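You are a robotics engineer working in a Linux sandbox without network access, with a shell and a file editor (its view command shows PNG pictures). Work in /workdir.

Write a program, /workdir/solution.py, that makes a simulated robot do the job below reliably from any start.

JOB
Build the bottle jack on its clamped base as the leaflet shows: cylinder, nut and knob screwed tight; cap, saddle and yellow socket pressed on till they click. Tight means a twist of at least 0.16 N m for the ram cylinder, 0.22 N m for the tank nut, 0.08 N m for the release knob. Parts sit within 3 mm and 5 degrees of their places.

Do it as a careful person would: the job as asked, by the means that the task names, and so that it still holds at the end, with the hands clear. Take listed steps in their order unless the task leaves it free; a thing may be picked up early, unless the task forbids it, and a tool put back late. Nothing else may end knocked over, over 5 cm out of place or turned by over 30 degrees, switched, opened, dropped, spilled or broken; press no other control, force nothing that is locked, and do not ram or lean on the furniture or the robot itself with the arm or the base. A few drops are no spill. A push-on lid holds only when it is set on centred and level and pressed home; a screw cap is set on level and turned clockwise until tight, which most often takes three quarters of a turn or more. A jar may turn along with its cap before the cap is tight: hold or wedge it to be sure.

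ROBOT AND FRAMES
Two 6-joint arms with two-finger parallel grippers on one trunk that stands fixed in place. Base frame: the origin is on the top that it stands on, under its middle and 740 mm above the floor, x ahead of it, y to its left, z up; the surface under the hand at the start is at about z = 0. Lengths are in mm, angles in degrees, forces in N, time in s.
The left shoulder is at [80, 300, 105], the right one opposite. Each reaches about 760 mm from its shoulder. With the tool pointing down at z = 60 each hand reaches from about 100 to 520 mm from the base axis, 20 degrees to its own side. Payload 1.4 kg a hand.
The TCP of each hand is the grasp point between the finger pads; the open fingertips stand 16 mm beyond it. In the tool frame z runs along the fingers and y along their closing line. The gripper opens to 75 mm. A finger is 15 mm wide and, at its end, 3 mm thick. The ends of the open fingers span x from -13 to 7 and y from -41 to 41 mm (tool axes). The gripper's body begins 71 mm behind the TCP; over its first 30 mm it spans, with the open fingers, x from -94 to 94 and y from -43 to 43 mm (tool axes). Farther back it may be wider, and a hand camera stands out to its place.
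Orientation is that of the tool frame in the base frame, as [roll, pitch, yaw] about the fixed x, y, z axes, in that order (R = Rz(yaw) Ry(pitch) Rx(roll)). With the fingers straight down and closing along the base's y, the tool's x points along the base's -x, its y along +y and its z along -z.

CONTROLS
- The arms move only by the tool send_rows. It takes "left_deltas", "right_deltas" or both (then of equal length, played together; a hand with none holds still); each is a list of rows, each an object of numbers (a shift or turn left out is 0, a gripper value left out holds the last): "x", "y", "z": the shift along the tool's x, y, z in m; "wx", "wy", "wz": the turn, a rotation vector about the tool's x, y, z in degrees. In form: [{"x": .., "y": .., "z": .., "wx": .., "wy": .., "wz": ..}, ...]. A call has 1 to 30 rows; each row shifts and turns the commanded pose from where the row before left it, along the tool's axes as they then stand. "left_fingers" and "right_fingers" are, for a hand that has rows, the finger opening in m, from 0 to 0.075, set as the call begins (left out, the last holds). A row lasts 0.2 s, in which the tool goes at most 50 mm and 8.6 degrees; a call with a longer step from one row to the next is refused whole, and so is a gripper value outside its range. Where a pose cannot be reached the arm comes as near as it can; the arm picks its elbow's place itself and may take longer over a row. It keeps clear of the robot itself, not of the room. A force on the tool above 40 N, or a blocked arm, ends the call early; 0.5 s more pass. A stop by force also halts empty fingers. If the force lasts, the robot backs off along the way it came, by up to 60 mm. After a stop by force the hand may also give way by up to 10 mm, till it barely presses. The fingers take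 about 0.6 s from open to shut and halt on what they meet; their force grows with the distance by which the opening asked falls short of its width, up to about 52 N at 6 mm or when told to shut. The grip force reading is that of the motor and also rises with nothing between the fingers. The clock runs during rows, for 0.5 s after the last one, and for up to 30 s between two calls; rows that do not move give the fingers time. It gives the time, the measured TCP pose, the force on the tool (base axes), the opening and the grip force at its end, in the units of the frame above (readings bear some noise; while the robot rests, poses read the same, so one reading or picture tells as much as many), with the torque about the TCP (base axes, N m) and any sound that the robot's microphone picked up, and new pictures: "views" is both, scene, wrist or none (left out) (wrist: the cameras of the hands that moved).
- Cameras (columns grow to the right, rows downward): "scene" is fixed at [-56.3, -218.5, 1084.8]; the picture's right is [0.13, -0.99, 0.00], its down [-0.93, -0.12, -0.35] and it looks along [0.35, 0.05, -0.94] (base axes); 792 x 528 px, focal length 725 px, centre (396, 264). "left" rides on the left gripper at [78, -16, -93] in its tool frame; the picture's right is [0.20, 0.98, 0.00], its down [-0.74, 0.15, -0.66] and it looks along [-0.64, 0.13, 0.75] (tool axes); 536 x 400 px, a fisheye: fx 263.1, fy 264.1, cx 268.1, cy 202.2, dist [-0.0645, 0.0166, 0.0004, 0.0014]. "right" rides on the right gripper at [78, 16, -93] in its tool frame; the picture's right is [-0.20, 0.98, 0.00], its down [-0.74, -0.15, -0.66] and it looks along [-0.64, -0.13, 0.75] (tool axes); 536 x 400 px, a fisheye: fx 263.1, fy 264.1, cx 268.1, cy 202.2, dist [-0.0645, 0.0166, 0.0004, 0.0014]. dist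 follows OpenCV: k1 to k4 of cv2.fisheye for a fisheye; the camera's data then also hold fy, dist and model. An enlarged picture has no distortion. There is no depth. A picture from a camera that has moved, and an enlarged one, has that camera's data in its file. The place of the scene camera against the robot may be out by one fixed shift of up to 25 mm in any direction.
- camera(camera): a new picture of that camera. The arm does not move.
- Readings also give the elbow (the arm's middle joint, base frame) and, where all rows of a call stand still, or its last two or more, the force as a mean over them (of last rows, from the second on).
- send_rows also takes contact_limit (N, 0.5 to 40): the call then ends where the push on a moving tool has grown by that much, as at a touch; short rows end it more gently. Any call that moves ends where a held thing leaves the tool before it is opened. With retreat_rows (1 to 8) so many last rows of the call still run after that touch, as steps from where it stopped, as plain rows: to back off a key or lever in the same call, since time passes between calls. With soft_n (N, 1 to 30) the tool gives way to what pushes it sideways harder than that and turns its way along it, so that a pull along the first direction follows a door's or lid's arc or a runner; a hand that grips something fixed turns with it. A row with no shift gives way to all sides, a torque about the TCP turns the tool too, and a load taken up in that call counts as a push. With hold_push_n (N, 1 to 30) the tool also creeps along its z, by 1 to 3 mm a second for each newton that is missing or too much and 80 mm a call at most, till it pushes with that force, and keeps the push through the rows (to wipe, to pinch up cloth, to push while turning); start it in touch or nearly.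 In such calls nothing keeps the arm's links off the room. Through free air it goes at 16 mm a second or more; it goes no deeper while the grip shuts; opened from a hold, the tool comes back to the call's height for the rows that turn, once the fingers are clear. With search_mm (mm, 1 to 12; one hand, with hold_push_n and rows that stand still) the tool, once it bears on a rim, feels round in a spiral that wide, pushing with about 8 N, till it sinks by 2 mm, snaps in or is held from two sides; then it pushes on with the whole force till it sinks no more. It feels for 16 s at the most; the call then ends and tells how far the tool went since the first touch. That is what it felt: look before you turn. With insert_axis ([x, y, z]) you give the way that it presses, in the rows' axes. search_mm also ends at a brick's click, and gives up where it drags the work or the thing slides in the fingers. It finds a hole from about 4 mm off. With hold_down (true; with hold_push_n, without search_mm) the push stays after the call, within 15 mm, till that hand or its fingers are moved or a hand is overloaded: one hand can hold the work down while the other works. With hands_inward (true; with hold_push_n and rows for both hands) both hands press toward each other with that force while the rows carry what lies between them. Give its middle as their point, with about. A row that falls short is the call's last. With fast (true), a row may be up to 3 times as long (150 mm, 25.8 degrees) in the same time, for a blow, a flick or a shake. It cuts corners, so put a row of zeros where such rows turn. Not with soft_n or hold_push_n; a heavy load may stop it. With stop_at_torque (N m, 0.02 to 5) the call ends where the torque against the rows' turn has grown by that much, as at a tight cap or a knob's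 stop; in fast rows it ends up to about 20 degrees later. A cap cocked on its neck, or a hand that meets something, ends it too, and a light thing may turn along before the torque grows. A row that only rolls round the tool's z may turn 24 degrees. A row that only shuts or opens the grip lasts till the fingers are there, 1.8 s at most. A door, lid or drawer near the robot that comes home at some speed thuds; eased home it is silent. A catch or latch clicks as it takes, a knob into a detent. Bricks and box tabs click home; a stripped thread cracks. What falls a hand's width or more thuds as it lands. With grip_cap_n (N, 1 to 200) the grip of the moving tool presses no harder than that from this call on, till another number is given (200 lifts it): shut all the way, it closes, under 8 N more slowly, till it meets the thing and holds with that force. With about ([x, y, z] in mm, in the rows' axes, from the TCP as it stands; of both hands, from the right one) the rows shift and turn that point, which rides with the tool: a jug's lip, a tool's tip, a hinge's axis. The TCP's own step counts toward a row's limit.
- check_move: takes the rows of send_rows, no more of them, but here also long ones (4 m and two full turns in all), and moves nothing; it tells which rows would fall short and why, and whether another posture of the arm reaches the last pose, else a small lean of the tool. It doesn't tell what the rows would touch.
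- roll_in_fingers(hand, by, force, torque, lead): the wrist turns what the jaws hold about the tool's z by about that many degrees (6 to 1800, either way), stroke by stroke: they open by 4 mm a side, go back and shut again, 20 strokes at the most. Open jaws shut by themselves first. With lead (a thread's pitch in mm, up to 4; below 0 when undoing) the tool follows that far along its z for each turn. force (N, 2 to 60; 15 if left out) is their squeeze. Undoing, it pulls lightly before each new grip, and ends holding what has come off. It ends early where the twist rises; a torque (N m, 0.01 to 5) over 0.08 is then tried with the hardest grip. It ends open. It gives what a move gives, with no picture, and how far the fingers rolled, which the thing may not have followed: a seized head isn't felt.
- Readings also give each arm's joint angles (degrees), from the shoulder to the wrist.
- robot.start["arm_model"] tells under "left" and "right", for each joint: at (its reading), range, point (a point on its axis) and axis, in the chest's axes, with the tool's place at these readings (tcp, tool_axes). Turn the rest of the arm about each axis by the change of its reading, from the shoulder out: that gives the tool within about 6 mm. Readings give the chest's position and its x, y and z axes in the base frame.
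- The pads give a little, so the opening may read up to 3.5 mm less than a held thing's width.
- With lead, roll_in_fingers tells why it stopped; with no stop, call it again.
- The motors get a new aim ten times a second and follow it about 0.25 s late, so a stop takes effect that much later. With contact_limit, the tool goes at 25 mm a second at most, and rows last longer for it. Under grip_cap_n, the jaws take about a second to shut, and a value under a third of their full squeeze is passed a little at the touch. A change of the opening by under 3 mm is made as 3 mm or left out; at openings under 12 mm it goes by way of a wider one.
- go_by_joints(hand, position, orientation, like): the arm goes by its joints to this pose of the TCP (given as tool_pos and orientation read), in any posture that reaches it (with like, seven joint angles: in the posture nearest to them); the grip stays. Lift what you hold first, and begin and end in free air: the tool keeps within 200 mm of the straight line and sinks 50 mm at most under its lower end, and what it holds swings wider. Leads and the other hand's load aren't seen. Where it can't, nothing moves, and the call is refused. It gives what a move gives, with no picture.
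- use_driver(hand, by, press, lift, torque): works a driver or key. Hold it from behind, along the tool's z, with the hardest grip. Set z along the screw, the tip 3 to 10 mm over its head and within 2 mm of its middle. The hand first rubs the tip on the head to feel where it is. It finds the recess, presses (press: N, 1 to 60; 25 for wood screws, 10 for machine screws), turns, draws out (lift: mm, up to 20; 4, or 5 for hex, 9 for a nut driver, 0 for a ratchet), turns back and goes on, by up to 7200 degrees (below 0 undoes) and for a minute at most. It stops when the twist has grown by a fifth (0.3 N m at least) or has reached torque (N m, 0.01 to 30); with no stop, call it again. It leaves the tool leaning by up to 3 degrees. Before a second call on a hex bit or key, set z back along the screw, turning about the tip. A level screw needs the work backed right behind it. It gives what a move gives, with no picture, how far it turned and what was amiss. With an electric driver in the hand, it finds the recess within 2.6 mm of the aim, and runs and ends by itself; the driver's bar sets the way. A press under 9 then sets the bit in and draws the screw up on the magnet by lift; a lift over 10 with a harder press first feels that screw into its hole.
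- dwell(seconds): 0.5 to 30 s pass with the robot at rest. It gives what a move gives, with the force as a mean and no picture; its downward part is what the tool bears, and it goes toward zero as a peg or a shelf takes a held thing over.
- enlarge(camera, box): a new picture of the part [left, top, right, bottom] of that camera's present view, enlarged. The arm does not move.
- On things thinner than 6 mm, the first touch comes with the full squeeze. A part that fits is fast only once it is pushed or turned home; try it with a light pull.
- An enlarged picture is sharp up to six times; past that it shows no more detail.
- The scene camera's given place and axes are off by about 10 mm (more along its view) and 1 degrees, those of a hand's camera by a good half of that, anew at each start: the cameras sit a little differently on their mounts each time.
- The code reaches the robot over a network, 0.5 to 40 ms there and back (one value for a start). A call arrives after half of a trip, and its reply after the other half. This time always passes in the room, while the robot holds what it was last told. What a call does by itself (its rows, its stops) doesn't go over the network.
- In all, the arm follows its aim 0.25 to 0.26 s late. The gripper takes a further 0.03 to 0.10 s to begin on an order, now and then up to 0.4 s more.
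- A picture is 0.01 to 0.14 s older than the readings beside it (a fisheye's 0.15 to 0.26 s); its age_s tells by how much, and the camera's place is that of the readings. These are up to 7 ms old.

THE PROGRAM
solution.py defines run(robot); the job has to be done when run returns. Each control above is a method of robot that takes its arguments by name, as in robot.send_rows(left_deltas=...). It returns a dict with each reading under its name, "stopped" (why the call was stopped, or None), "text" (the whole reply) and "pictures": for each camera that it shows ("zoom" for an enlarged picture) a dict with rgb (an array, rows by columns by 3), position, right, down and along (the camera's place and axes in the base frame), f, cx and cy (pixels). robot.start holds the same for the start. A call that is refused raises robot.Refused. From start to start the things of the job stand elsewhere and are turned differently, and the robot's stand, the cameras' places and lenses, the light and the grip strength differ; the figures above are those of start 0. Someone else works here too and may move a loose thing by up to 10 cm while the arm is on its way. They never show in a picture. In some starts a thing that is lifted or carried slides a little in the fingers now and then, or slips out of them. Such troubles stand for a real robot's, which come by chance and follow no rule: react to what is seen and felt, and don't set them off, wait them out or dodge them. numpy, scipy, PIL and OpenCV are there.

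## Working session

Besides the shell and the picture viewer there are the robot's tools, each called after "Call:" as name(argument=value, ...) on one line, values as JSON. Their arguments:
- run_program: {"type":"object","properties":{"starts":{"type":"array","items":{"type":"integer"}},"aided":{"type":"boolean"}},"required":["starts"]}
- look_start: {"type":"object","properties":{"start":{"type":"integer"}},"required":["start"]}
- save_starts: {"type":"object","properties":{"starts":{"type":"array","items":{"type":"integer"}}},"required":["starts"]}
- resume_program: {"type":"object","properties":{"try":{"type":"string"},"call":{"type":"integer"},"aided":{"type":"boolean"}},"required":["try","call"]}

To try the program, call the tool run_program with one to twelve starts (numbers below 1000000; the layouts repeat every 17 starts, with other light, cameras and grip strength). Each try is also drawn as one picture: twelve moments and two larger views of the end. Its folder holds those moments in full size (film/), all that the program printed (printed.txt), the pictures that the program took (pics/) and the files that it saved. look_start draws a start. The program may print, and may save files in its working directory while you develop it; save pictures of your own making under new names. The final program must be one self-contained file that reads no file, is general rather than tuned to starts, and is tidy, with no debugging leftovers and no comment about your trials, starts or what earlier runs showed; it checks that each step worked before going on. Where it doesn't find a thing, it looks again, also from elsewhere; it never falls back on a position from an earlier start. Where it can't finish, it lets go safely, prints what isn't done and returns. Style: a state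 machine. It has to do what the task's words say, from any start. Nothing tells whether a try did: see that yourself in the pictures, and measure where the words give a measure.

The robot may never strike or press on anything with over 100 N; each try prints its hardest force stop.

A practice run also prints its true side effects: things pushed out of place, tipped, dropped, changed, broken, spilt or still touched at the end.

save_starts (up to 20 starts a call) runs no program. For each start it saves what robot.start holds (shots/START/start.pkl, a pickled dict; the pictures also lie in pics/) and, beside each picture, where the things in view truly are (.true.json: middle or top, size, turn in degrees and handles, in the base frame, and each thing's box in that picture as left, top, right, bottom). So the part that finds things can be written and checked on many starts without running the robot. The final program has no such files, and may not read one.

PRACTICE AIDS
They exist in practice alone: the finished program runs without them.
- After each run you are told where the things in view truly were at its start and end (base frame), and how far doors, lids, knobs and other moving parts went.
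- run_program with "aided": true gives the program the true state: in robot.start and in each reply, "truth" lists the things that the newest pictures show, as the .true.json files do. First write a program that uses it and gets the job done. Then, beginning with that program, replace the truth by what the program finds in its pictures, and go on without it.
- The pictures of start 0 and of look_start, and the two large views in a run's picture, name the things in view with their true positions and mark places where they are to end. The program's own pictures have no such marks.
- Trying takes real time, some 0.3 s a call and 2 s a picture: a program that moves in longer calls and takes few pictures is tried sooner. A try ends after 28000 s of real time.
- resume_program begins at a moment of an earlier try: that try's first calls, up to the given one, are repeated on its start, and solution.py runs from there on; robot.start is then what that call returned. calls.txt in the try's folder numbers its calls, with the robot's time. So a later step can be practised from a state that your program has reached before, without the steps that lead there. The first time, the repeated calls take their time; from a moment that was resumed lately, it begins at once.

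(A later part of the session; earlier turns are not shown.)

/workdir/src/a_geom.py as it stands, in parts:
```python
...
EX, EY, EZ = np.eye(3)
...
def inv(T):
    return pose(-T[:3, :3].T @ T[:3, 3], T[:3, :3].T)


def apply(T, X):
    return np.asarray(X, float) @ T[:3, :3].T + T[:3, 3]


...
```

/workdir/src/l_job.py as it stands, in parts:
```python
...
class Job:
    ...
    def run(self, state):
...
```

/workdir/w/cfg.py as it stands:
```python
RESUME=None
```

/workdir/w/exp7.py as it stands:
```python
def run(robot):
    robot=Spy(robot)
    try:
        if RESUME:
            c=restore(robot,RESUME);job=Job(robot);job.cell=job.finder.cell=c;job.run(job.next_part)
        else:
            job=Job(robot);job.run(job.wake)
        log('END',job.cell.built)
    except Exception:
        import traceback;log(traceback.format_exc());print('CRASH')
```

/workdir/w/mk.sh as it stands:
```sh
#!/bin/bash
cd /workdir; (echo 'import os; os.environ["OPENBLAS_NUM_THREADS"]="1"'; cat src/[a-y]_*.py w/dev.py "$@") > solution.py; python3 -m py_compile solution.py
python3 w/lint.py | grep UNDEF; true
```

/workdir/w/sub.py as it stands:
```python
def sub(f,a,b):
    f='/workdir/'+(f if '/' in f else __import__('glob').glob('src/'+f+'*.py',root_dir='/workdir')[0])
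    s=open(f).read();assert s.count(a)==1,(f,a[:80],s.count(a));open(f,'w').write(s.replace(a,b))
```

View /workdir/w/end047b.png

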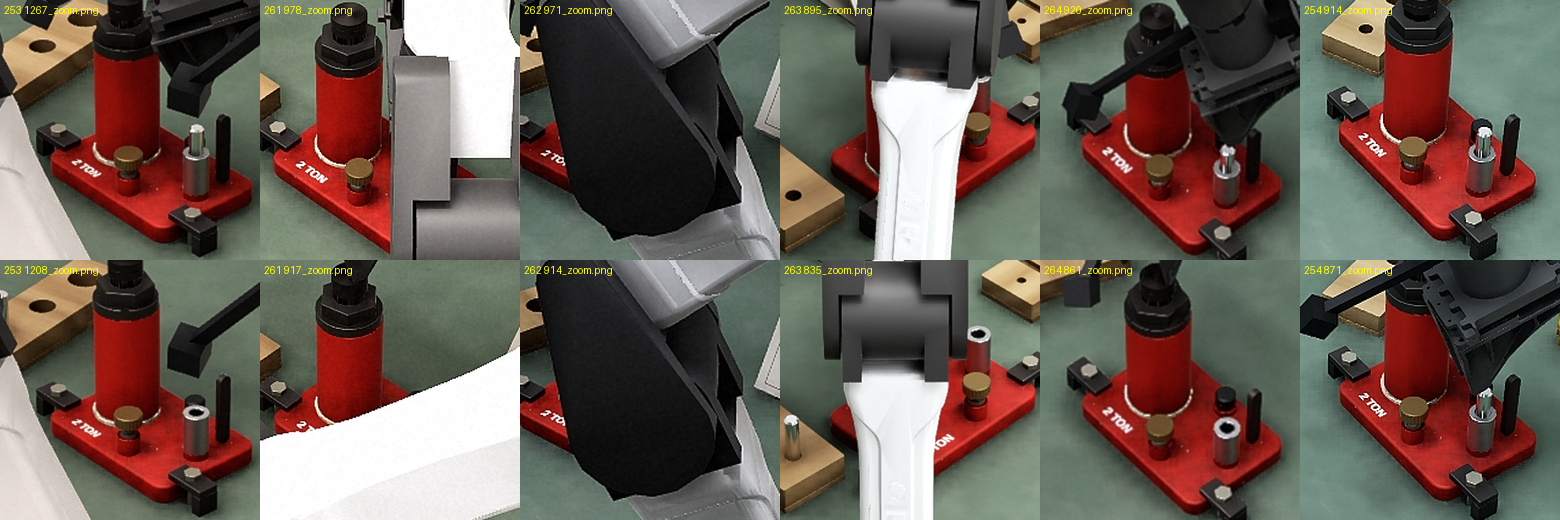

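```bash
cd /workdir; cat src/k_work.py
```

```text
# ---------------------------------------------------------------------------
# Handling: take a part, set it on its seat, fasten it, let go
# ---------------------------------------------------------------------------

def close_on(arm, name):
    """Shut the fingers on a part; if they meet its wider foot, try again a little higher."""
    start = arm.tool()
    for rise in (2, 3.5, 5, 6):
        width = arm.jaws(0, PARTS[name].squeeze)
        arm.forget_lag(1)
        if arm.grips(name):
            return
        arm.jaws(jaw_opening(name, arm.width))
        if width < arm.width:
            break
        arm.settle(raised(start, rise))
    raise Setback(f"the fingers did not close on the {name}")


def take(cell, name, hold):
    """Look at a part from close by and grip it."""
    arm, level = hold.arm, is_level(name, hold.part)
    arm.other().park()
    arm.width = hold.width
    arm.jaws(hold.opening(name))
    arm.travel(backed_off(hold.tool(), hold.way))
    for share, doubt in ((0.4, 5.0), (0.0, 1.5)):
        seen = cell.sight(arm.hand, name, hold.part, resting(doubt) + spreads(0, 0, 1.5, 2, 2, 0) * (not level))
        if seen is None:
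            raise Setback(f"the {name} is not where it was")
        hold.part = cell.things[name] = seen
        if share:
            arm.settle(backed_off(hold.tool(), hold.way), tolerance=4, tries=2)
        arm.line(backed_off(hold.tool(), hold.way * share + unit(hold.way) * 2), step=8 if share else 3.5, lead=0.5)
    arm.settle(hold.tool())
    close_on(arm, name)
    seen = cell.sight(arm.hand, name, hold.part, spreads(1, 1, 0.3, 0.7, 0.7, 3))
    arm.held, arm.grip = name, inv(arm.tool()) @ (hold.part if seen is None else seen)
    del cell.things[name]


def purchase(arm):
    """How many mm of the held part's length lie between the pads; 0 where it is held by its ends."""
    line = grip_lines(arm.held, False)[0]
    return pad_overlap(inv(arm.grip), line.contact) * (arm.width == line.width)


def lift(cell, arm, height):
    """Take over the held part's weight and draw it straight up; farther, if it has slid down meanwhile.

    If it has slid to the very fingertips, it is put back.
    """
    name, goal = arm.held, arm.carried(arm.q)[2] + height
    arm.load, home, least = PARTS[name].mass, arm.tool() @ arm.grip, min(5, purchase(arm) - 6)
    while height > 6:
        start = arm.tool()
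        arm.press(start, 0)
        for level in [*np.linspace(0, height + 6, 6 if height > 20 else 2)[1:], height + 6, height + 6]:
            if (arm.tool() - start)[2, 3] < height:
                arm.nudge(raised(start, level), arm.grip[:3, 3])
            if arm.push() < -4 * FRICTION:
                let_go(cell, arm)
                raise Setback(f"the {name} does not come free")
        reached = arm.carried(arm.q)[2]
        watch_grip(cell, arm, 1.5)
        log("purchase", purchase(arm), least)  # dev
        if purchase(arm) < least:
            put_down(cell, arm, home)
            raise Setback(f"the {name} has slid to the fingertips")
        height = min(goal, reached) - arm.carried(arm.q)[2]


def watch_grip(cell, arm, doubt=0.0):
    """Make sure that the hand still has its part, and measure how far that has slid; a larger slip has to fit better."""
    if not arm.grips(arm.held):
        raise Setback(f"the {arm.held} has left the fingers")
    best = close = cell.sight_held(arm, 0.7)
    far = max(SHAPES[arm.held].radius / 3, 8) * (close[0] < 0.5)
    for slide, handicap in ((doubt, 0), (far, 0.06)):
        score, grip = cell.sight_held(arm, slide) if slide else best
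        if score > best[0] + handicap:
            best = score, grip
    arm.grip = best[1]


def carry_over(cell, hold):
    """Carry the held part to over its next place, wherever in the fingers it has slid to."""
    arm, middle = hold.arm, SHAPES[hold.arm.held].middle
    slid = apply(hold.tool() @ arm.grip, middle) - apply(hold.part, middle)
    arm.travel(shifted(hold.tool(), hold.lift * EZ - slid * (norm(slid) > 5)))
    if arm.push() > 1.5 * FRICTION:
        arm.relax()
    watch_grip(cell, arm, 2.5)


def find_seat(cell, camera, name):
    """The part's seat as a camera sees it from where it is."""
    part = PARTS[name]
    jack = cell.sight_jack(camera)
    jack = cell.rig.jack() if jack is None else jack
    seat = jack @ pose(part.seat)
    if part.onto != "jack":
        under = jack @ pose(PARTS[part.onto].seat)
        seen = cell.sight(camera, part.onto, under, spreads(0.5, 0.5, 0.3, 0.2, 0.2, 0.1))
        top = SHAPES[part.onto].high * EZ
        off = np.zeros(3) if seen is None else (apply(seen, top) - apply(under, top)) * (1, 1, 0)
        seat = shifted(seat, off * (norm(off) < 4))
    return seat


def find_on_seat(cell, name, camera=None):
    """Look for a part at its seat, from one side after another; gives how far it is off at each sighting."""
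    part, eyes = PARTS[name], []
    cell.things.setdefault(name, cell.rig.jack() @ pose(part.seat))
    for _ in range(3):
        if eyes or camera is None:
            camera = cell.look_at(apply(cell.things[name], SHAPES[name].middle), (220, 280, 350), (45, 57, 68), name, eyes)
        eyes.append(cell.eye(camera))
        jack = cell.sight_jack(camera)
        seat = (cell.rig.jack() if jack is None else jack) @ pose(part.seat)
        seen = cell.sight(camera, name, raised(seat, part.stop / 2), spreads(0.7, 0.7, 4, 2, 2, 12))
        if seen is not None:
            cell.things[name] = cell.rig.jack() @ pose(part.seat) @ inv(seat) @ seen
            log("CHECK", name, twist_between(seat, seen))  # dev
            yield twist_between(seat, seen)


def sits_right(name, off):
    """Whether a part is home, as far as the eye can tell. A catch that has taken leaves it no other place."""
    if PARTS[name].clicks:
        return norm(off[:3]) < 5 and norm(off[3:6 if name == "socket" else 5]) < 7
    return norm(off[:3] * (0.75, 0.75, 1)) < 2.3 and norm(off[3:5]) < 4


def tool_over(arm, seat, height):
    """The tool pose that puts the held part straight over its seat, at about the tool's present heading."""
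    lying = inv(seat) @ arm.tool() @ arm.grip
    turn = 0.0 if arm.held == "socket" else heading(lying[:3, 0])
    return seat @ pose(height * EZ) @ spin(turn) @ inv(arm.grip)


def height_over(arm, seat):
    return (inv(seat) @ arm.tool() @ arm.grip)[2, 3]


def lower(arm, seat, height, step):
    """Bring the held part down its seat's axis, correcting its course at each step."""
    while True:
        now = height_over(arm, seat)
        arm.nudge(tool_over(arm, seat, max(height, now - step)), arm.grip[:3, 3])
        if arm.push() > 2.5 * FRICTION:
            arm.relax()
            raise Setback(f"the {arm.held} meets something on its way down")
        if now - step <= height:
            return


def steer_in(arm, seat, fine):
    """Guide the held part into the mouth of its fit, a millimetre at a time."""
    for _ in range(24):
        off = (inv(seat) @ arm.tool() @ arm.grip)[:3, 3]
        if off[2] < fine - 3 or arm.push() > 3.5:
            break
        astray = norm(off[:2]) > 0.6 and fine < off[2] < fine + 2.5
        arm.nudge(tool_over(arm, seat, off[2] - 1.3 * (not astray)), arm.grip[:3, 3])
    log("entered", off, (inv(arm.cell.rig.jack()) @ seat)[:3, 3])  # dev


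def sink(arm, seat):
    """Let the held part down along whatever guides it, till it rests."""
    for _ in range(40):
        height = height_over(arm, seat)
        if arm.push() > FRICTION or height < -8:
            return
        arm.line(raised(arm.tool(), -np.clip(height / 3, 2, 10)), 6, lead=np.array([0.8, 0.8, 1, 1, 1, 1]))


def wiggle(arm, seat, radius):
    """Rub the held part round on the rim that it rests on, so that it finds its fit."""
    middle = tool_over(arm, seat, height_over(arm, seat))
    angles = np.linspace(0, 4 * math.pi, 25)
    radii = radius * np.minimum(1.4 * np.sin(angles / 4), 1)
    aims = [arm.aim_for(shifted(middle, (r * math.cos(a), r * math.sin(a), 0)), 2.5) for a, r in zip(angles, radii)]
    arm.send(glide(arm.aim, aims[0], 6) + aims[1:])
    arm.press(tool_over(arm, seat, height_over(arm, seat)), 0)


def set_on(cell, name, hold):
    """Carry the held part over its seat and let it down into it; gives the seat as seen."""
    arm, part = hold.arm, PARTS[name]
    carry_over(cell, hold)
    seat = find_seat(cell, arm.hand, name)
    ends = np.array([tool_over(arm, seat, height) for height in (8 * (name == "seal"), part.clear + 8)])
    if arm.margin(ends).min() < -1 or arm.clearance(ends, hand_spheres(arm.width)).min() < -1.5:
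        raise Setback(f"the {name} has slid too far in the fingers")
    lower(arm, seat, part.clear + 8, 10)
    lower(arm, seat, (part.fine if part.onto == "jack" else part.clear) + 5, 20)
    watch_grip(cell, arm)
    seat = find_seat(cell, arm.hand, name)
    if height_over(arm, seat) > part.fine + 9:
        lower(arm, seat, part.fine + 5, 7)
    steer_in(arm, seat, part.fine)
    for radius in (2, 3, 4, 5.5, 7, 4, None) if name == "ram" else (2, 3, 4, 3, None):
        sink(arm, seat)
        _, arm.grip = cell.sight_held(arm, 1)
        tips = -apply(inv(arm.grip), 16 * EZ)[2] * (name == "seal")
        log("stalled", (inv(seat) @ arm.tool() @ arm.grip)[:3, 3], tips)  # dev
        if height_over(arm, seat) < max(part.stop, tips) + max(2, part.fine / 12):
            return seat
        if radius:
            wiggle(arm, seat, radius)
    raise Setback(f"the {name} does not go onto its seat")


def put_down(cell, arm, place):
    """Lower the held part to a place right under it and leave it there."""
    start = (arm.tool() - tool_over(arm, place, 0))[2, 3]
    for height in [height for height in (12, 7, 4, *np.arange(2.5, -12, -1.5)) if height < max(start, 5)]:
        arm.nudge(raised(tool_over(arm, place, 0), height), arm.grip[:3, 3])
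        if arm.push() > (4 if height < 5 else 2 * FRICTION):
            break
    let_go(cell, arm)


def set_down(cell, hold):
    carry_over(cell, hold)
    put_down(cell, hold.arm, hold.part)


def screw(arm, seat, sweep, free):
    """Turn the held part clockwise, stroke by stroke, till it has twice taken well over its torque.

    After the first `free` degrees it goes in short steps, and the torque is read after each.
    """
    name, part = arm.held, PARTS[arm.held]
    sweep -= sweep % (360 // part.yaws)
    arm.load, height = 0.0, height_over(arm, seat)
    height = max(height, part.stop if height > part.stop - 2 else 0)
    home, tight = tool_over(arm, seat, 0), 0

    def turned(angles):
        return [seat @ spin(-a) @ inv(seat) @ raised(home, max(height - part.pitch * a / 360, 0)) for a in angles]

    for _ in range(int((part.stop / part.pitch + 3) * 360 / sweep)):
        angle = 0
        while angle < sweep and tight < 2:
            angles = steps(angle, min(max(free, angle + (7.5 if tight else 15)), sweep), 6)
            aims = [arm.aim_for(T, 2.5) for T in turned(angles)]
            arm.send(glide(arm.aim, aims[0], 6) * int(angle == 0) + aims[1:], rest=0)
            angle = angles[-1]
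            tight += arm.twist() > part.torque + 0.05 and arm.twist(5) > part.torque + 0.11
        log("stroke", height, height_over(arm, seat), arm.twist(), angle, free)  # dev
        arm.relax()
        arm.jaws(jaw_opening(name, arm.width))
        height, free = height - part.pitch * angle / 360, free - angle
        aims = [arm.aim_for(raised(T, 0.5)) for T in turned(steps(angle, 0, 7.5))]
        arm.send(glide(arm.aim, aims[1], 6) + aims[2:], rest=1)
        if tight == 2:
            return
        arm.settle(turned([0])[0], 1.4, 3)
        close_on(arm, name)
    raise Setback(f"the {name} does not get tight")


def steps(start, end, step):
    return np.linspace(start, end, math.ceil(abs(end - start) / step) + 1)


def click(cell, arm, seat):
    """Press the held part straight down, harder and harder, till it is heard to snap on.

    A part that has slid down beside its catch is rubbed round between the presses, till the catch takes it.
    """
    beside = height_over(arm, seat) < PARTS[arm.held].stop - 4
    for force in range(6, 17 if beside else 33, 2):
        if beside and 6 < force < 14 and not cell.clicked:
            wiggle(arm, seat, force - 5)
        if not cell.clicked:
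            arm.press(tool_over(arm, seat, height_over(arm, seat)), force)
        if cell.clicked:
            return
        if height_over(arm, seat) < -10:
            break
    arm.relax()
    raise Setback(f"the {arm.held} does not click")


def let_go(cell, arm):
    """Leave the held part where it rests, and draw the hand back."""
    name = arm.held
    arm.load = 0.0
    arm.relax()
    cell.things[name] = arm.tool() @ arm.grip
    arm.jaws(jaw_opening(name, arm.width))
    arm.held = None
    arm.withdraw()
```

```bash
cd /workdir; head -3 runs/047_start259/calls.txt | cut -c1-300; grep -n -i -E "snap|click|thud|pop|crack" runs/047_start26[23]/calls.txt | cut -c1-200 | head; cat > w/mont.py <<'E'
import sys,glob,re,os
from PIL import Image, ImageDraw
# usage: mont.py out size run:from:to[:step] ...
out,sz=sys.argv[1],int(sys.argv[2]);ims=[]
for a in sys.argv[3:]:
    run,lo,hi,*st=a.split(':')
    fs=sorted(glob.glob(f'/workdir/runs/{run}/pics/*.png'),key=lambda f:int(re.match(r'\d+',os.path.basename(f)).group()))
    fs=[f for f in fs if int(lo)<=int(re.match(r'\d+',os.path.basename(f)).group())<=int(hi)][::int(st[0]) if st else 1]
    for f in fs:
        im=Image.open(f).convert('RGB');im.thumbnail((sz,sz));ImageDraw.Draw(im).text((3,3),run[-3:]+' '+os.path.basename(f)[:-9],fill='yellow');ims.append(im)
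n=max(1,1560//sz);M=Image.new('RGB',(min(n,len(ims))*sz,(len(ims)+n-1)//n*sz))
for i,im in enumerate(ims): M.paste(im,(i%n*sz,i//n*sz))
M.save(out);print(len(ims))
E
python3 w/mont.py w/m1.png 130 047_start259:330:560
```

```text
1 3.9 s send_rows
2 7.6 s send_rows
3 10.6 s send_rows
54
```

View /workdir/w/m1.png

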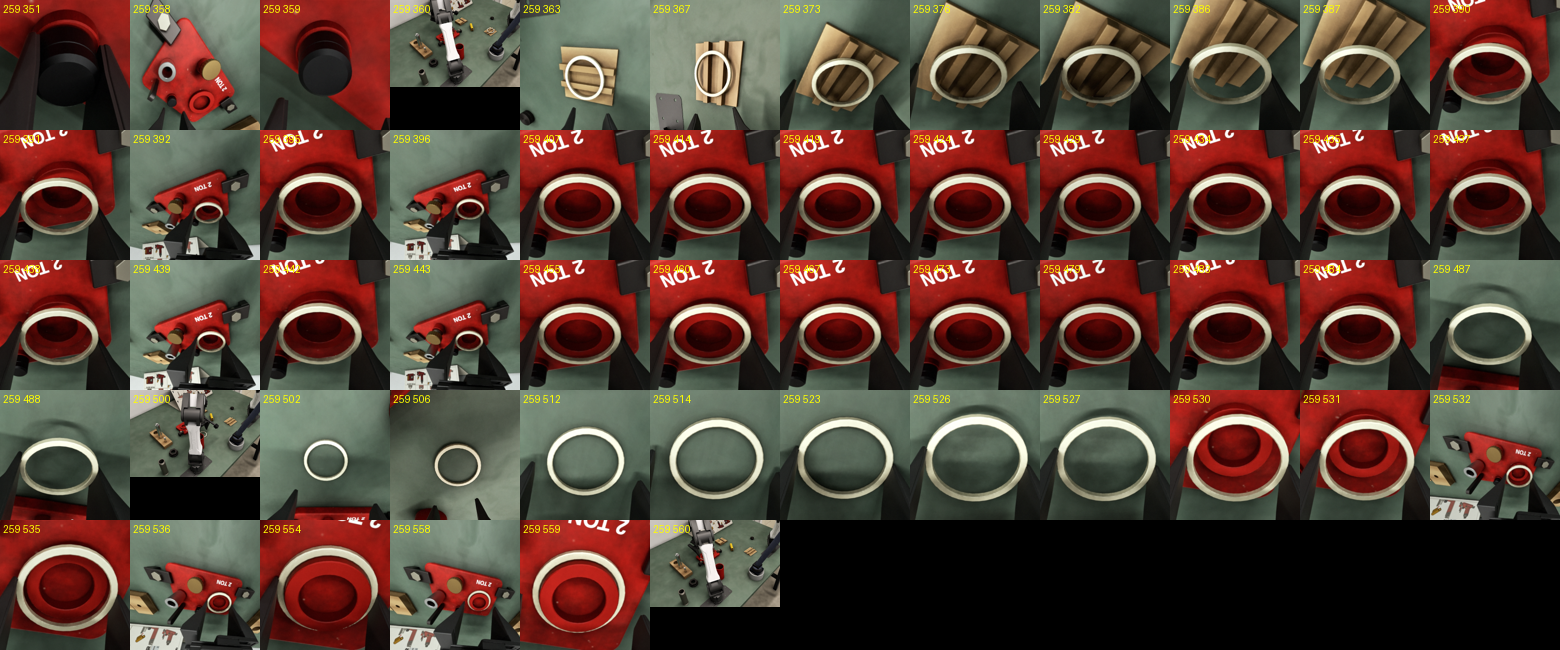

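```bash
cd /workdir; python3 - <<'E'
import glob,re
out=[]
for f in sorted(glob.glob('runs/03[4-8]_*/log.txt')+glob.glob('runs/04[16]_*/log.txt')):
    cur=None;L=[]
    for l in open(f):
        if 'STATE' in l: cur=l.split()[-1]
        if cur=='seal' and 'stalled' in l:
            v=[float(x) for x in re.findall(r'-?\d+\.?\d*(?:e-?\d+)?',l.split('stalled')[1])]
            L.append('%.1f/%.1f'%(v[2],v[3]))
    out.append(f.split('/')[1][9:]+':'+','.join(L))
print('  '.join(out))
E
grep -n '"seal"' src/e_models.py; python3 w/mont.py w/m1.png 170 047_start262:905:913 047_start263:826:834 047_start262:955:970 047_start262:1029:1029 047_start263:945:945 047_start261:1033:1033
```

```text
154:-0.4/-0.6  155:2.3/2.2  156:1.2/-2.2  157:-0.0/-0.5  158:5.6/4.8  159:4.7/3.9  160:6.2/6.4  161:5.6/5.7  162:7.4/6.4  163:6.7/6.3  164:2.9/1.9  165:6.0/4.9  166:6.2/5.6  167:7.9/6.1  168:5.3/4.0  169:7.1/6.7  170:  171:5.7/5.5  172:7.1/6.6  173:0.5/-0.6  174:7.0/4.8,6.8/4.8,6.7/4.8  175:6.5/5.9  176:6.4/5.6  177:6.5/6.2  170:6.9/6.1  173:3.9/2.5  178:0.8/0.8  179:5.1/4.5  180:7.3/6.9  181:7.8/6.5  182:6.1/5.5  183:7.0/6.5  184:  185:2.0/-0.1  186:5.9/6.3  187:6.5/6.1  184:7.8/5.6,7.7/5.7,7.6/5.6  188:5.3/5.0  189:7.4/7.1  190:6.9/5.7  191:  192:2.7/2.0  193:6.1/6.3  194:8.2/7.0  195:6.4/6.1  196:7.7/6.8  197:5.7/5.9  198:2.2/1.8  199:6.3/5.5  215:7.5/7.0  216:6.6/5.5  217:6.3/5.8  218:6.8/6.3  219:6.3/5.3  220:7.7/7.3  221:7.1/5.9  222:4.6/4.2  223:8.6/7.3  224:6.8/6.9  225:6.3/4.1,6.1/4.1,6.2/4.2,6.5/4.1,6.3/4.1,6.0/4.2  226:7.1/6.4  1040:0.4/-0.6  1041:0.3/-0.7  1042:0.5/-0.3  1043:-0.1/-0.8
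61:    "seal": Shape(Round(0.2, 3.25, 29, bore=24.9)),
81:           "plunger": "steel", "seal": "white", "tank": "red", "socket": "yellow", "nut": "black",
89:EITHER_WAY = ("seal", "tank")
90:HOLDERS = {"ram": ("rack", (0, -7, 6)), "plunger": ("rack", (0, -65, 6)), "seal": ("rest", (0, 0, 12))}
10
```

View /workdir/w/m1.png

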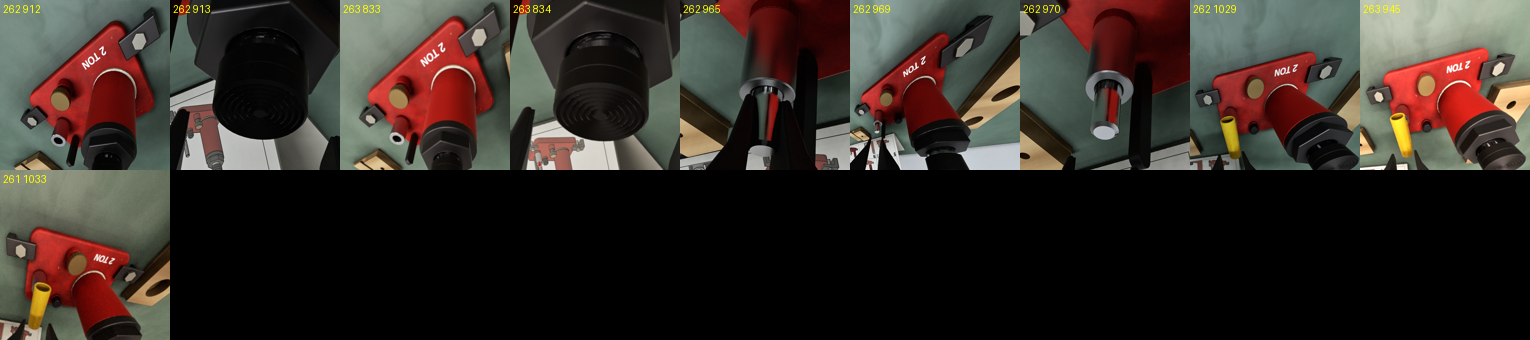

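```bash
cd /workdir/w; python3 - <<'E'
from sub import sub
sub('k_work','''        tips = -apply(inv(arm.grip), 16 * EZ)[2] * (name == "seal")
''','''        tips = (1.5 - apply(inv(arm.grip), 16 * EZ)[2]) * (name == "seal")
''')
E
cd ..; w/mk.sh w/cfg.py w/exp7.py
```

```text
(no output)
```

Call:
run_program(starts=[265,266,267,268,269,270,271,272,273,274,275,276])

```text
start 265: the program ran to its end; ended at 1717 s after 1097 calls; force stops 0; side effects: none; picture: runs/048_start265/film.png
truly, at the start (base frame, mm): tank seal middle [238.0, -100.0, 14.0], turned -102.0 degrees; jack ram middle [359.0, 374.0, 77.0], turned -79.0 degrees; oil tank middle [508.0, 558.0, 50.0], turned -13.0 degrees; pump plunger middle [302.0, 363.0, 36.0], turned -79.0 degrees; overload valve cap middle [495.0, -42.0, 8.0], turned -68.0 degrees; release knob middle [271.0, 171.0, 17.0], turned -144.0 degrees; ram cylinder middle [207.0, 524.0, 56.0], turned 140.0 degrees; tank nut middle [173.0, 301.0, 12.0], turned -80.0 degrees; jack saddle middle [150.0, -11.0, 8.0], turned -149.0 degrees; handle socket middle [90.0, 128.0, 16.0], turned 96.0 degrees; tube rack middle [366.0, 375.0, 13.0], turned -79.0 degrees; seal rest middle [238.0, -100.0, 6.0], turned -102.0 degrees; valve stand middle [430.0, 0.0, 11.0], turned -90.0 degrees; leaflet middle [640.0, -80.0, 133.0], turned -85.0 degrees
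truly, at the end (base frame, mm): tank seal middle [374.0, 236.0, 20.0], turned -14.0 degrees; jack ram middle [374.0, 236.0, 89.0], turned -105.0 degrees; oil tank middle [375.0, 236.0, 72.0], turned -58.0 degrees; pump plunger middle [372.0, 144.0, 54.0], turned -120.0 degrees; overload valve cap middle [408.0, 186.0, 32.0], turned 37.0 degrees; release knob middle [334.0, 186.0, 39.0], turned -127.0 degrees; ram cylinder middle [374.0, 236.0, 74.0], turned 97.0 degrees; tank nut middle [374.0, 236.0, 133.0], turned 160.0 degrees; handle socket middle [379.0, 144.0, 90.0], turned -90.0 degrees; tube rack middle [366.0, 375.0, 13.0], turned -79.0 degrees
fasten: the cap does not click
fasten: the cap does not click
The jack is built.

start 266: the program ran to its end; ended at 1585 s after 994 calls; force stops 0; side effects: none; picture: runs/048_start266/film.png
truly, at the start (base frame, mm): tank seal middle [305.0, -400.0, 14.0], turned -97.0 degrees; jack ram middle [397.0, 150.0, 77.0], turned -96.0 degrees; oil tank middle [164.0, 151.0, 50.0], turned -14.0 degrees; pump plunger middle [339.0, 156.0, 36.0], turned -96.0 degrees; overload valve cap middle [272.0, -52.0, 8.0], turned 97.0 degrees; release knob middle [338.0, -286.0, 17.0], turned 34.0 degrees; ram cylinder middle [210.0, -63.0, 56.0], turned -19.0 degrees; tank nut middle [212.0, 64.0, 12.0], turned -157.0 degrees; jack saddle middle [331.0, -218.0, 8.0], turned 114.0 degrees; handle socket middle [485.0, 13.0, 16.0], turned -52.0 degrees; valve stand middle [430.0, -250.0, 11.0], turned -90.0 degrees; tube rack middle [404.0, 149.0, 13.0], turned -96.0 degrees; seal rest middle [305.0, -400.0, 6.0], turned -97.0 degrees; leaflet middle [608.0, -281.0, 133.0], turned -97.0 degrees
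truly, at the end (base frame, mm): jack ram middle [374.0, -14.0, 89.0], turned -116.0 degrees; pump plunger middle [372.0, -106.0, 54.0], turned -120.0 degrees; overload valve cap middle [408.0, -64.0, 32.0], turned 158.0 degrees; tank nut middle [374.0, -14.0, 133.0], turned -155.0 degrees; jack saddle middle [374.0, -14.0, 160.0], turned 145.0 degrees; handle socket middle [380.0, -106.0, 90.0], turned -90.0 degrees; seal rest middle [305.0, -400.0, 6.0], turned -97.0 degrees
The jack is built.

start 267: the program ran to its end; ended at 1605 s after 1027 calls; force stops 0; side effects: none; picture: runs/048_start267/film.png
truly, at the start (base frame, mm): tank seal middle [277.0, -324.0, 14.0], turned -86.0 degrees; jack ram middle [282.0, 139.0, 77.0], turned -73.0 degrees; oil tank middle [184.0, -58.0, 50.0], turned -169.0 degrees; pump plunger middle [226.0, 122.0, 36.0], turned -73.0 degrees; overload valve cap middle [440.0, -374.0, 8.0], turned 158.0 degrees; release knob middle [406.0, -420.0, 17.0], turned -67.0 degrees; ram cylinder middle [403.0, 20.0, 56.0], turned -36.0 degrees; tank nut middle [509.0, 217.0, 12.0], turned 94.0 degrees; jack saddle middle [247.0, -237.0, 8.0], turned -118.0 degrees; handle socket middle [477.0, -69.0, 16.0], turned -112.0 degrees; valve stand middle [380.0, -300.0, 11.0], turned -90.0 degrees; seal rest middle [277.0, -324.0, 6.0], turned -86.0 degrees; tube rack middle [288.0, 142.0, 13.0], turned -73.0 degrees; leaflet middle [593.0, -401.0, 133.0], turned -86.0 degrees
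truly, at the end (base frame, mm): tank seal middle [325.0, -63.0, 20.0], turned -30.0 degrees; jack ram middle [324.0, -64.0, 89.0], turned -89.0 degrees; oil tank middle [324.0, -65.0, 72.0], turned -107.0 degrees; pump plunger middle [322.0, -156.0, 54.0], turned -120.0 degrees; release knob middle [284.0, -114.0, 39.0], turned -6.0 degrees; ram cylinder middle [324.0, -64.0, 74.0], turned -5.0 degrees; tank nut middle [324.0, -64.0, 133.0], turned 41.0 degrees; jack saddle middle [324.0, -64.0, 160.0], turned -88.0 degrees; handle socket middle [330.0, -156.0, 90.0], turned -89.0 degrees; seal rest middle [276.0, -324.0, 6.0], turned -86.0 degrees; valve stand middle [380.0, -300.0, 11.0], turned -90.0 degrees
take: stopped in row 4 (right hand): the held thing left the tool; the commanded pose is now the measured one
take: the tank is not where it was
carry: stopped in row 4 (right hand): the held thing left the tool; the commanded pose is now the measured one
The jack is built.

start 268: the program ran to its end; ended at 1430 s after 926 calls; force stops 0; side effects: none; picture: runs/048_start268/film.png
truly, at the start (base frame, mm): tank seal middle [227.0, -352.0, 14.0], turned -60.0 degrees; jack ram middle [304.0, 145.0, 77.0], turned -85.0 degrees; oil tank middle [91.0, 55.0, 50.0], turned 160.0 degrees; pump plunger middle [246.0, 140.0, 36.0], turned -85.0 degrees; overload valve cap middle [213.0, 1.0, 8.0], turned 83.0 degrees; release knob middle [234.0, -215.0, 17.0], turned 53.0 degrees; ram cylinder middle [294.0, 333.0, 56.0], turned 96.0 degrees; tank nut middle [565.0, 202.0, 12.0], turned -168.0 degrees; jack saddle middle [428.0, 16.0, 8.0], turned 66.0 degrees; handle socket middle [248.0, -470.0, 16.0], turned 71.0 degrees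; valve stand middle [380.0, -250.0, 11.0], turned -90.0 degrees; tube rack middle [311.0, 146.0, 13.0], turned -85.0 degrees; leaflet middle [592.0, -312.0, 133.0], turned -94.0 degrees; seal rest middle [227.0, -352.0, 6.0], turned -60.0 degrees
truly, at the end (base frame, mm): tank seal middle [324.0, -14.0, 20.0], turned 30.0 degrees; jack ram middle [324.0, -14.0, 89.0], turned -104.0 degrees; oil tank middle [325.0, -14.0, 72.0], turned -167.0 degrees; pump plunger middle [323.0, -106.0, 54.0], turned -120.0 degrees; overload valve cap middle [358.0, -64.0, 32.0], turned 54.0 degrees; release knob middle [284.0, -64.0, 39.0], turned 55.0 degrees; ram cylinder middle [324.0, -14.0, 74.0], turned 67.0 degrees; tank nut middle [324.0, -14.0, 133.0], turned 176.0 degrees; jack saddle middle [324.0, -14.0, 160.0], turned 52.0 degrees; handle socket middle [330.0, -106.0, 90.0], turned -91.0 degrees; seal rest middle [227.0, -352.0, 6.0], turned -60.0 degrees
The jack is built.

start 269: the program ran to its end; ended at 1528 s after 955 calls; force stops 0; side effects: none; picture: runs/048_start269/film.png
truly, at the start (base frame, mm): tank seal middle [325.0, -295.0, 14.0], turned -103.0 degrees; jack ram middle [350.0, 281.0, 77.0], turned -111.0 degrees; oil tank middle [378.0, 454.0, 50.0], turned -98.0 degrees; pump plunger middle [296.0, 302.0, 36.0], turned -111.0 degrees; overload valve cap middle [130.0, -206.0, 8.0], turned 63.0 degrees; release knob middle [228.0, -187.0, 17.0], turned 80.0 degrees; ram cylinder middle [430.0, 51.0, 56.0], turned 111.0 degrees; tank nut middle [194.0, 117.0, 12.0], turned 155.0 degrees; jack saddle middle [401.0, -239.0, 8.0], turned 0.0 degrees; handle socket middle [433.0, -39.0, 16.0], turned 176.0 degrees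; tube rack middle [357.0, 278.0, 13.0], turned -111.0 degrees; seal rest middle [325.0, -295.0, 6.0], turned -103.0 degrees; valve stand middle [380.0, -150.0, 11.0], turned -90.0 degrees; leaflet middle [614.0, -211.0, 133.0], turned -89.0 degrees
truly, at the end (base frame, mm): tank seal middle [325.0, 86.0, 20.0], turned -29.0 degrees; jack ram middle [324.0, 86.0, 89.0], turned -150.0 degrees; oil tank middle [325.0, 86.0, 72.0], turned -162.0 degrees; pump plunger middle [322.0, -6.0, 54.0], turned -150.0 degrees; overload valve cap middle [358.0, 36.0, 32.0], turned 166.0 degrees; release knob middle [284.0, 36.0, 39.0], turned 63.0 degrees; ram cylinder middle [324.0, 86.0, 74.0], turned 124.0 degrees; tank nut middle [324.0, 86.0, 133.0], turned 160.0 degrees; jack saddle middle [324.0, 86.0, 160.0], turned 45.0 degrees; handle socket middle [330.0, -5.0, 90.0], turned -90.0 degrees; seal rest middle [325.0, -295.0, 6.0], turned -103.0 degrees; tube rack middle [356.0, 278.0, 13.0], turned -111.0 degrees
The jack is built.

start 270: the program ran to its end; ended at 1646 s after 965 calls; force stops 0; side effects: none; picture: runs/048_start270/film.png
truly, at the start (base frame, mm): tank seal middle [330.0, -296.0, 14.0], turned -102.0 degrees; jack ram middle [425.0, 219.0, 77.0], turned -76.0 degrees; oil tank middle [413.0, 422.0, 50.0], turned -31.0 degrees; pump plunger middle [368.0, 205.0, 36.0], turned -76.0 degrees; overload valve cap middle [361.0, -106.0, 8.0], turned -43.0 degrees; release knob middle [450.0, -106.0, 17.0], turned 6.0 degrees; ram cylinder middle [482.0, -50.0, 56.0], turned -94.0 degrees; tank nut middle [158.0, 332.0, 12.0], turned 29.0 degrees; jack saddle middle [170.0, -154.0, 8.0], turned -97.0 degrees; handle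 socket middle [245.0, 91.0, 16.0], turned 172.0 degrees; tube rack middle [432.0, 220.0, 13.0], turned -76.0 degrees; seal rest middle [330.0, -296.0, 6.0], turned -102.0 degrees; valve stand middle [430.0, -200.0, 11.0], turned -90.0 degrees; leaflet middle [616.0, -364.0, 133.0], turned -89.0 degrees
truly, at the end (base frame, mm): tank seal middle [374.0, 36.0, 20.0], turned -45.0 degrees; jack ram middle [374.0, 36.0, 89.0], turned -108.0 degrees; oil tank middle [374.0, 36.0, 72.0], turned -92.0 degrees; pump plunger middle [372.0, -56.0, 54.0], turned -105.0 degrees; overload valve cap middle [408.0, -14.0, 32.0], turned -16.0 degrees; release knob middle [334.0, -14.0, 39.0], turned 143.0 degrees; ram cylinder middle [374.0, 36.0, 74.0], turned -34.0 degrees; tank nut middle [374.0, 36.0, 133.0], turned -170.0 degrees; jack saddle middle [374.0, 36.0, 160.0], turned -67.0 degrees; handle socket middle [380.0, -56.0, 90.0], turned -90.0 degrees; seal rest middle [330.0, -296.0, 6.0], turned -102.0 degrees
The jack is built.

start 271: the program ran to its end; ended at 1520 s after 950 calls; force stops 0; side effects: none; picture: runs/048_start271/film.png
truly, at the start (base frame, mm): tank seal middle [336.0, -587.0, 14.0], turned -104.0 degrees; jack ram middle [464.0, -117.0, 77.0], turned -68.0 degrees; oil tank middle [132.0, -1.0, 50.0], turned -28.0 degrees; pump plunger middle [411.0, -139.0, 36.0], turned -68.0 degrees; overload valve cap middle [227.0, -358.0, 8.0], turned 155.0 degrees; release knob middle [477.0, -268.0, 17.0], turned -67.0 degrees; tank nut middle [230.0, -288.0, 12.0], turned 93.0 degrees; jack saddle middle [258.0, -482.0, 8.0], turned -162.0 degrees; handle socket middle [557.0, -295.0, 16.0], turned 52.0 degrees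; tube rack middle [471.0, -114.0, 13.0], turned -68.0 degrees; valve stand middle [430.0, -500.0, 11.0], turned -90.0 degrees; seal rest middle [336.0, -587.0, 6.0], turned -104.0 degrees; leaflet middle [588.0, -573.0, 133.0], turned -93.0 degrees
truly, at the end (base frame, mm): tank seal middle [374.0, -263.0, 20.0], turned 0.0 degrees; oil tank middle [375.0, -264.0, 72.0], turned -105.0 degrees; pump plunger middle [372.0, -356.0, 54.0], turned -105.0 degrees; overload valve cap middle [408.0, -314.0, 32.0], turned -85.0 degrees; release knob middle [334.0, -314.0, 39.0], turned -82.0 degrees; tank nut middle [374.0, -264.0, 133.0], turned 56.0 degrees; jack saddle middle [374.0, -264.0, 160.0], turned -117.0 degrees; handle socket middle [378.0, -356.0, 90.0], turned -90.0 degrees; seal rest middle [336.0, -587.0, 6.0], turned -104.0 degrees; valve stand middle [430.0, -500.0, 11.0], turned -90.0 degrees
The jack is built.

start 272: the program ran to its end; ended at 1469 s after 924 calls; force stops 0; side effects: none; picture: runs/048_start272/film.png
truly, at the start (base frame, mm): tank seal middle [282.0, -246.0, 14.0], turned -81.0 degrees; jack ram middle [345.0, 170.0, 77.0], turned -59.0 degrees; oil tank middle [410.0, 345.0, 50.0], turned -23.0 degrees; pump plunger middle [295.0, 140.0, 36.0], turned -59.0 degrees; overload valve cap middle [285.0, -39.0, 8.0], turned 4.0 degrees; release knob middle [260.0, -119.0, 17.0], turned 131.0 degrees; ram cylinder middle [442.0, -23.0, 56.0], turned 68.0 degrees; tank nut middle [113.0, 35.0, 12.0], turned -74.0 degrees; jack saddle middle [210.0, -67.0, 8.0], turned 104.0 degrees; handle socket middle [484.0, 89.0, 16.0], turned -169.0 degrees; valve stand middle [430.0, -200.0, 11.0], turned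 -90.0 degrees; tube rack middle [351.0, 174.0, 13.0], turned -59.0 degrees; seal rest middle [282.0, -246.0, 6.0], turned -81.0 degrees; leaflet middle [599.0, -386.0, 133.0], turned -84.0 degrees
truly, at the end (base frame, mm): tank seal middle [375.0, 36.0, 20.0], turned -30.0 degrees; jack ram middle [374.0, 36.0, 89.0], turned -72.0 degrees; oil tank middle [374.0, 35.0, 72.0], turned -82.0 degrees; pump plunger middle [372.0, -56.0, 54.0], turned -90.0 degrees; overload valve cap middle [408.0, -14.0, 32.0], turned -9.0 degrees; release knob middle [334.0, -14.0, 39.0], turned 52.0 degrees; ram cylinder middle [374.0, 36.0, 74.0], turned 86.0 degrees; tank nut middle [374.0, 36.0, 133.0], turned 10.0 degrees; jack saddle middle [374.0, 36.0, 160.0], turned 136.0 degrees; handle socket middle [379.0, -56.0, 90.0], turned -90.0 degrees; seal rest middle [282.0, -246.0, 6.0], turned -81.0 degrees; tube rack middle [351.0, 173.0, 13.0], turned -59.0 degrees
The jack is built.

start 273: the program ran to its end; ended at 1560 s after 987 calls; force stops 0; side effects: none; picture: runs/048_start273/film.png
truly, at the start (base frame, mm): tank seal middle [230.0, 37.0, 14.0], turned -122.0 degrees; jack ram middle [705.0, 211.0, 77.0], turned -139.0 degrees; oil tank middle [490.0, 21.0, 50.0], turned 25.0 degrees; pump plunger middle [667.0, 255.0, 36.0], turned -139.0 degrees; overload valve cap middle [220.0, -17.0, 8.0], turned -124.0 degrees; release knob middle [342.0, 276.0, 17.0], turned -96.0 degrees; ram cylinder middle [477.0, 397.0, 56.0], turned 12.0 degrees; tank nut middle [456.0, 270.0, 12.0], turned -17.0 degrees; jack saddle middle [129.0, 61.0, 8.0], turned -152.0 degrees; handle socket middle [370.0, 372.0, 16.0], turned -13.0 degrees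; leaflet middle [457.0, -236.0, 133.0], turned -136.0 degrees; valve stand middle [375.0, -21.0, 11.0], turned -135.0 degrees; seal rest middle [230.0, 37.0, 6.0], turned -122.0 degrees; tube rack middle [709.0, 206.0, 13.0], turned -139.0 degrees
truly, at the end (base frame, mm): tank seal middle [502.0, 185.0, 20.0], turned 45.0 degrees; jack ram middle [502.0, 185.0, 89.0], turned 167.0 degrees; oil tank middle [503.0, 185.0, 72.0], turned 41.0 degrees; pump plunger middle [436.0, 122.0, 54.0], turned -166.0 degrees; overload valve cap middle [491.0, 126.0, 32.0], turned 89.0 degrees; release knob middle [438.0, 178.0, 39.0], turned -109.0 degrees; ram cylinder middle [502.0, 185.0, 74.0], turned 28.0 degrees; tank nut middle [502.0, 185.0, 133.0], turned -35.0 degrees; jack saddle middle [502.0, 185.0, 160.0], turned -61.0 degrees; handle socket middle [441.0, 116.0, 90.0], turned -135.0 degrees
take: stopped in row 4 (left hand): the held thing left the tool; the commanded pose is now the measured one
The jack is built.

start 274: the program ran to its end; ended at 1446 s after 924 calls; force stops 0; side effects: none; picture: runs/048_start274/film.png
truly, at the start (base frame, mm): tank seal middle [327.0, -514.0, 14.0], turned -126.0 degrees; jack ram middle [404.0, -8.0, 77.0], turned -83.0 degrees; oil tank middle [140.0, -20.0, 50.0], turned -29.0 degrees; pump plunger middle [347.0, -15.0, 36.0], turned -83.0 degrees; overload valve cap middle [273.0, -151.0, 8.0], turned -21.0 degrees; release knob middle [233.0, -250.0, 17.0], turned 106.0 degrees; ram cylinder middle [409.0, 101.0, 56.0], turned 14.0 degrees; tank nut middle [331.0, 147.0, 12.0], turned 109.0 degrees; jack saddle middle [120.0, -479.0, 8.0], turned 13.0 degrees; handle socket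 middle [304.0, -382.0, 16.0], turned 128.0 degrees; valve stand middle [430.0, -400.0, 11.0], turned -90.0 degrees; leaflet middle [591.0, -453.0, 133.0], turned -93.0 degrees; seal rest middle [327.0, -514.0, 6.0], turned -126.0 degrees; tube rack middle [411.0, -7.0, 13.0], turned -83.0 degrees
truly, at the end (base frame, mm): tank seal middle [375.0, -163.0, 20.0], turned 0.0 degrees; jack ram middle [374.0, -164.0, 89.0], turned -86.0 degrees; oil tank middle [374.0, -163.0, 72.0], turned -89.0 degrees; overload valve cap middle [408.0, -214.0, 32.0], turned -4.0 degrees; release knob middle [334.0, -214.0, 39.0], turned 167.0 degrees; ram cylinder middle [374.0, -164.0, 74.0], turned 15.0 degrees; tank nut middle [374.0, -164.0, 133.0], turned 129.0 degrees; handle socket middle [379.0, -256.0, 90.0], turned -90.0 degrees; seal rest middle [327.0, -514.0, 6.0], turned -126.0 degrees; valve stand middle [430.0, -400.0, 11.0], turned -90.0 degrees
take: the saddle is not where it was
The jack is built.

start 275: the program ran to its end; ended at 1432 s after 918 calls; force stops 0; side effects: none; picture: runs/048_start275/film.png
truly, at the start (base frame, mm): tank seal middle [209.0, -428.0, 14.0], turned -124.0 degrees; jack ram middle [387.0, 88.0, 77.0], turned -91.0 degrees; oil tank middle [301.0, 1.0, 50.0], turned 170.0 degrees; pump plunger middle [329.0, 89.0, 36.0], turned -91.0 degrees; overload valve cap middle [257.0, -355.0, 8.0], turned 101.0 degrees; release knob middle [354.0, -286.0, 17.0], turned 87.0 degrees; ram cylinder middle [277.0, -180.0, 56.0], turned -13.0 degrees; tank nut middle [625.0, 129.0, 12.0], turned 20.0 degrees; jack saddle middle [492.0, -68.0, 8.0], turned -70.0 degrees; handle socket middle [220.0, -274.0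, 16.0], turned -16.0 degrees; valve stand middle [430.0, -300.0, 11.0], turned -90.0 degrees; tube rack middle [394.0, 87.0, 13.0], turned -91.0 degrees; leaflet middle [614.0, -405.0, 133.0], turned -85.0 degrees; seal rest middle [209.0, -428.0, 6.0], turned -124.0 degrees
truly, at the end (base frame, mm): tank seal middle [374.0, -64.0, 20.0], turned 15.0 degrees; jack ram middle [374.0, -64.0, 89.0], turned -105.0 degrees; oil tank middle [375.0, -64.0, 72.0], turned 168.0 degrees; pump plunger middle [372.0, -156.0, 54.0], turned -120.0 degrees; overload valve cap middle [408.0, -114.0, 32.0], turned 149.0 degrees; release knob middle [334.0, -114.0, 39.0], turned 134.0 degrees; tank nut middle [374.0, -64.0, 133.0], turned 54.0 degrees; jack saddle middle [374.0, -64.0, 160.0], turned -114.0 degrees; handle socket middle [380.0, -156.0, 90.0], turned -90.0 degrees; seal rest middle [209.0, -428.0, 6.0], turned -124.0 degrees
The jack is built.

start 276: the program ran to its end; ended at 1454 s after 925 calls; force stops 0; side effects: none; picture: runs/048_start276/film.png
truly, at the start (base frame, mm): tank seal middle [169.0, -168.0, 14.0], turned -93.0 degrees; jack ram middle [399.0, 313.0, 77.0], turned -91.0 degrees; oil tank middle [161.0, 176.0, 50.0], turned -74.0 degrees; pump plunger middle [341.0, 314.0, 36.0], turned -91.0 degrees; overload valve cap middle [476.0, 182.0, 8.0], turned 10.0 degrees; release knob middle [519.0, -110.0, 17.0], turned 119.0 degrees; ram cylinder middle [169.0, 437.0, 56.0], turned 34.0 degrees; tank nut middle [244.0, 327.0, 12.0], turned 95.0 degrees; jack saddle middle [264.0, -317.0, 8.0], turned 95.0 degrees; handle socket middle [305.0, -93.0, 16.0], turned 53.0 degrees; tube rack middle [406.0,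 313.0, 13.0], turned -91.0 degrees; valve stand middle [430.0, -100.0, 11.0], turned -90.0 degrees; leaflet middle [659.0, -187.0, 133.0], turned -88.0 degrees; seal rest middle [169.0, -168.0, 6.0], turned -93.0 degrees
truly, at the end (base frame, mm): tank seal middle [374.0, 136.0, 20.0], turned 0.0 degrees; jack ram middle [374.0, 136.0, 89.0], turned -119.0 degrees; oil tank middle [375.0, 136.0, 72.0], turned -104.0 degrees; pump plunger middle [372.0, 44.0, 54.0], turned -135.0 degrees; overload valve cap middle [408.0, 86.0, 32.0], turned 55.0 degrees; release knob middle [334.0, 86.0, 39.0], turned -167.0 degrees; tank nut middle [374.0, 136.0, 133.0], turned 25.0 degrees; handle socket middle [379.0, 43.0, 90.0], turned -90.0 degrees; tube rack middle [406.0, 313.0, 13.0], turned -91.0 degrees; seal rest middle [169.0, -167.0, 6.0], turned -93.0 degrees
The jack is built.
```

```bash
cd /workdir; grep -l BUG runs/048_*/log.txt; awk '/STATE locate cap/{f=1} /STATE next_part cap/{f=0} f' runs/048_start265/log.txt | grep -E "STATE|SETBACK|stalled|entered|CHECK|heard|snap|pop" | cut -c1-200
```

```text
[250|378|24] STATE locate cap
[257|394|27] STATE plan cap
[257|395|28] STATE take cap
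[272|416|29] STATE carry cap
[289|442|30] entered [0.29 1.06 4.55] [49.67 34.22 24.25]
[294|447|30] stalled [0.71 1.52 0.96] -0.0
[294|447|30] STATE fasten cap
[309|470|30] SETBACK fasten the cap does not click
[309|470|30] STATE recover cap
[314|477|30] STATE carry cap
[333|500|31] entered [0.05 1.07 3.75] [49.41 34.19 23.95]
[339|508|31] stalled [0.57 1.29 1.24] -0.0
[339|508|31] STATE fasten cap
[354|533|31] SETBACK fasten the cap does not click
[354|533|31] STATE recover cap
[359|542|31] STATE put_aside cap
[374|565|33] STATE review cap
[374|565|33] STATE locate cap
[379|573|35] STATE plan cap
[379|574|36] STATE take cap
[392|588|36] STATE carry cap
[410|612|37] entered [-0.64  0.26  4.71] [49.9  33.93 23.84]
[415|617|37] stalled [0.34 0.12 1.27] -0.0
[415|617|37] STATE fasten cap
[416|618|37]    > l 3  698.4 [50.  33.6 24.1] tilt [0.1 0.3] F [0.7 1.2 6.6] L [ -0.6   3.  -12.1] Tz 0.02 w 16.8 30.0 heard: snap
[419|621|37] STATE check cap
[421|623|38] CHECK cap [ 0.11 -0.04  0.13 -0.17 -0.28 -0.02]
```

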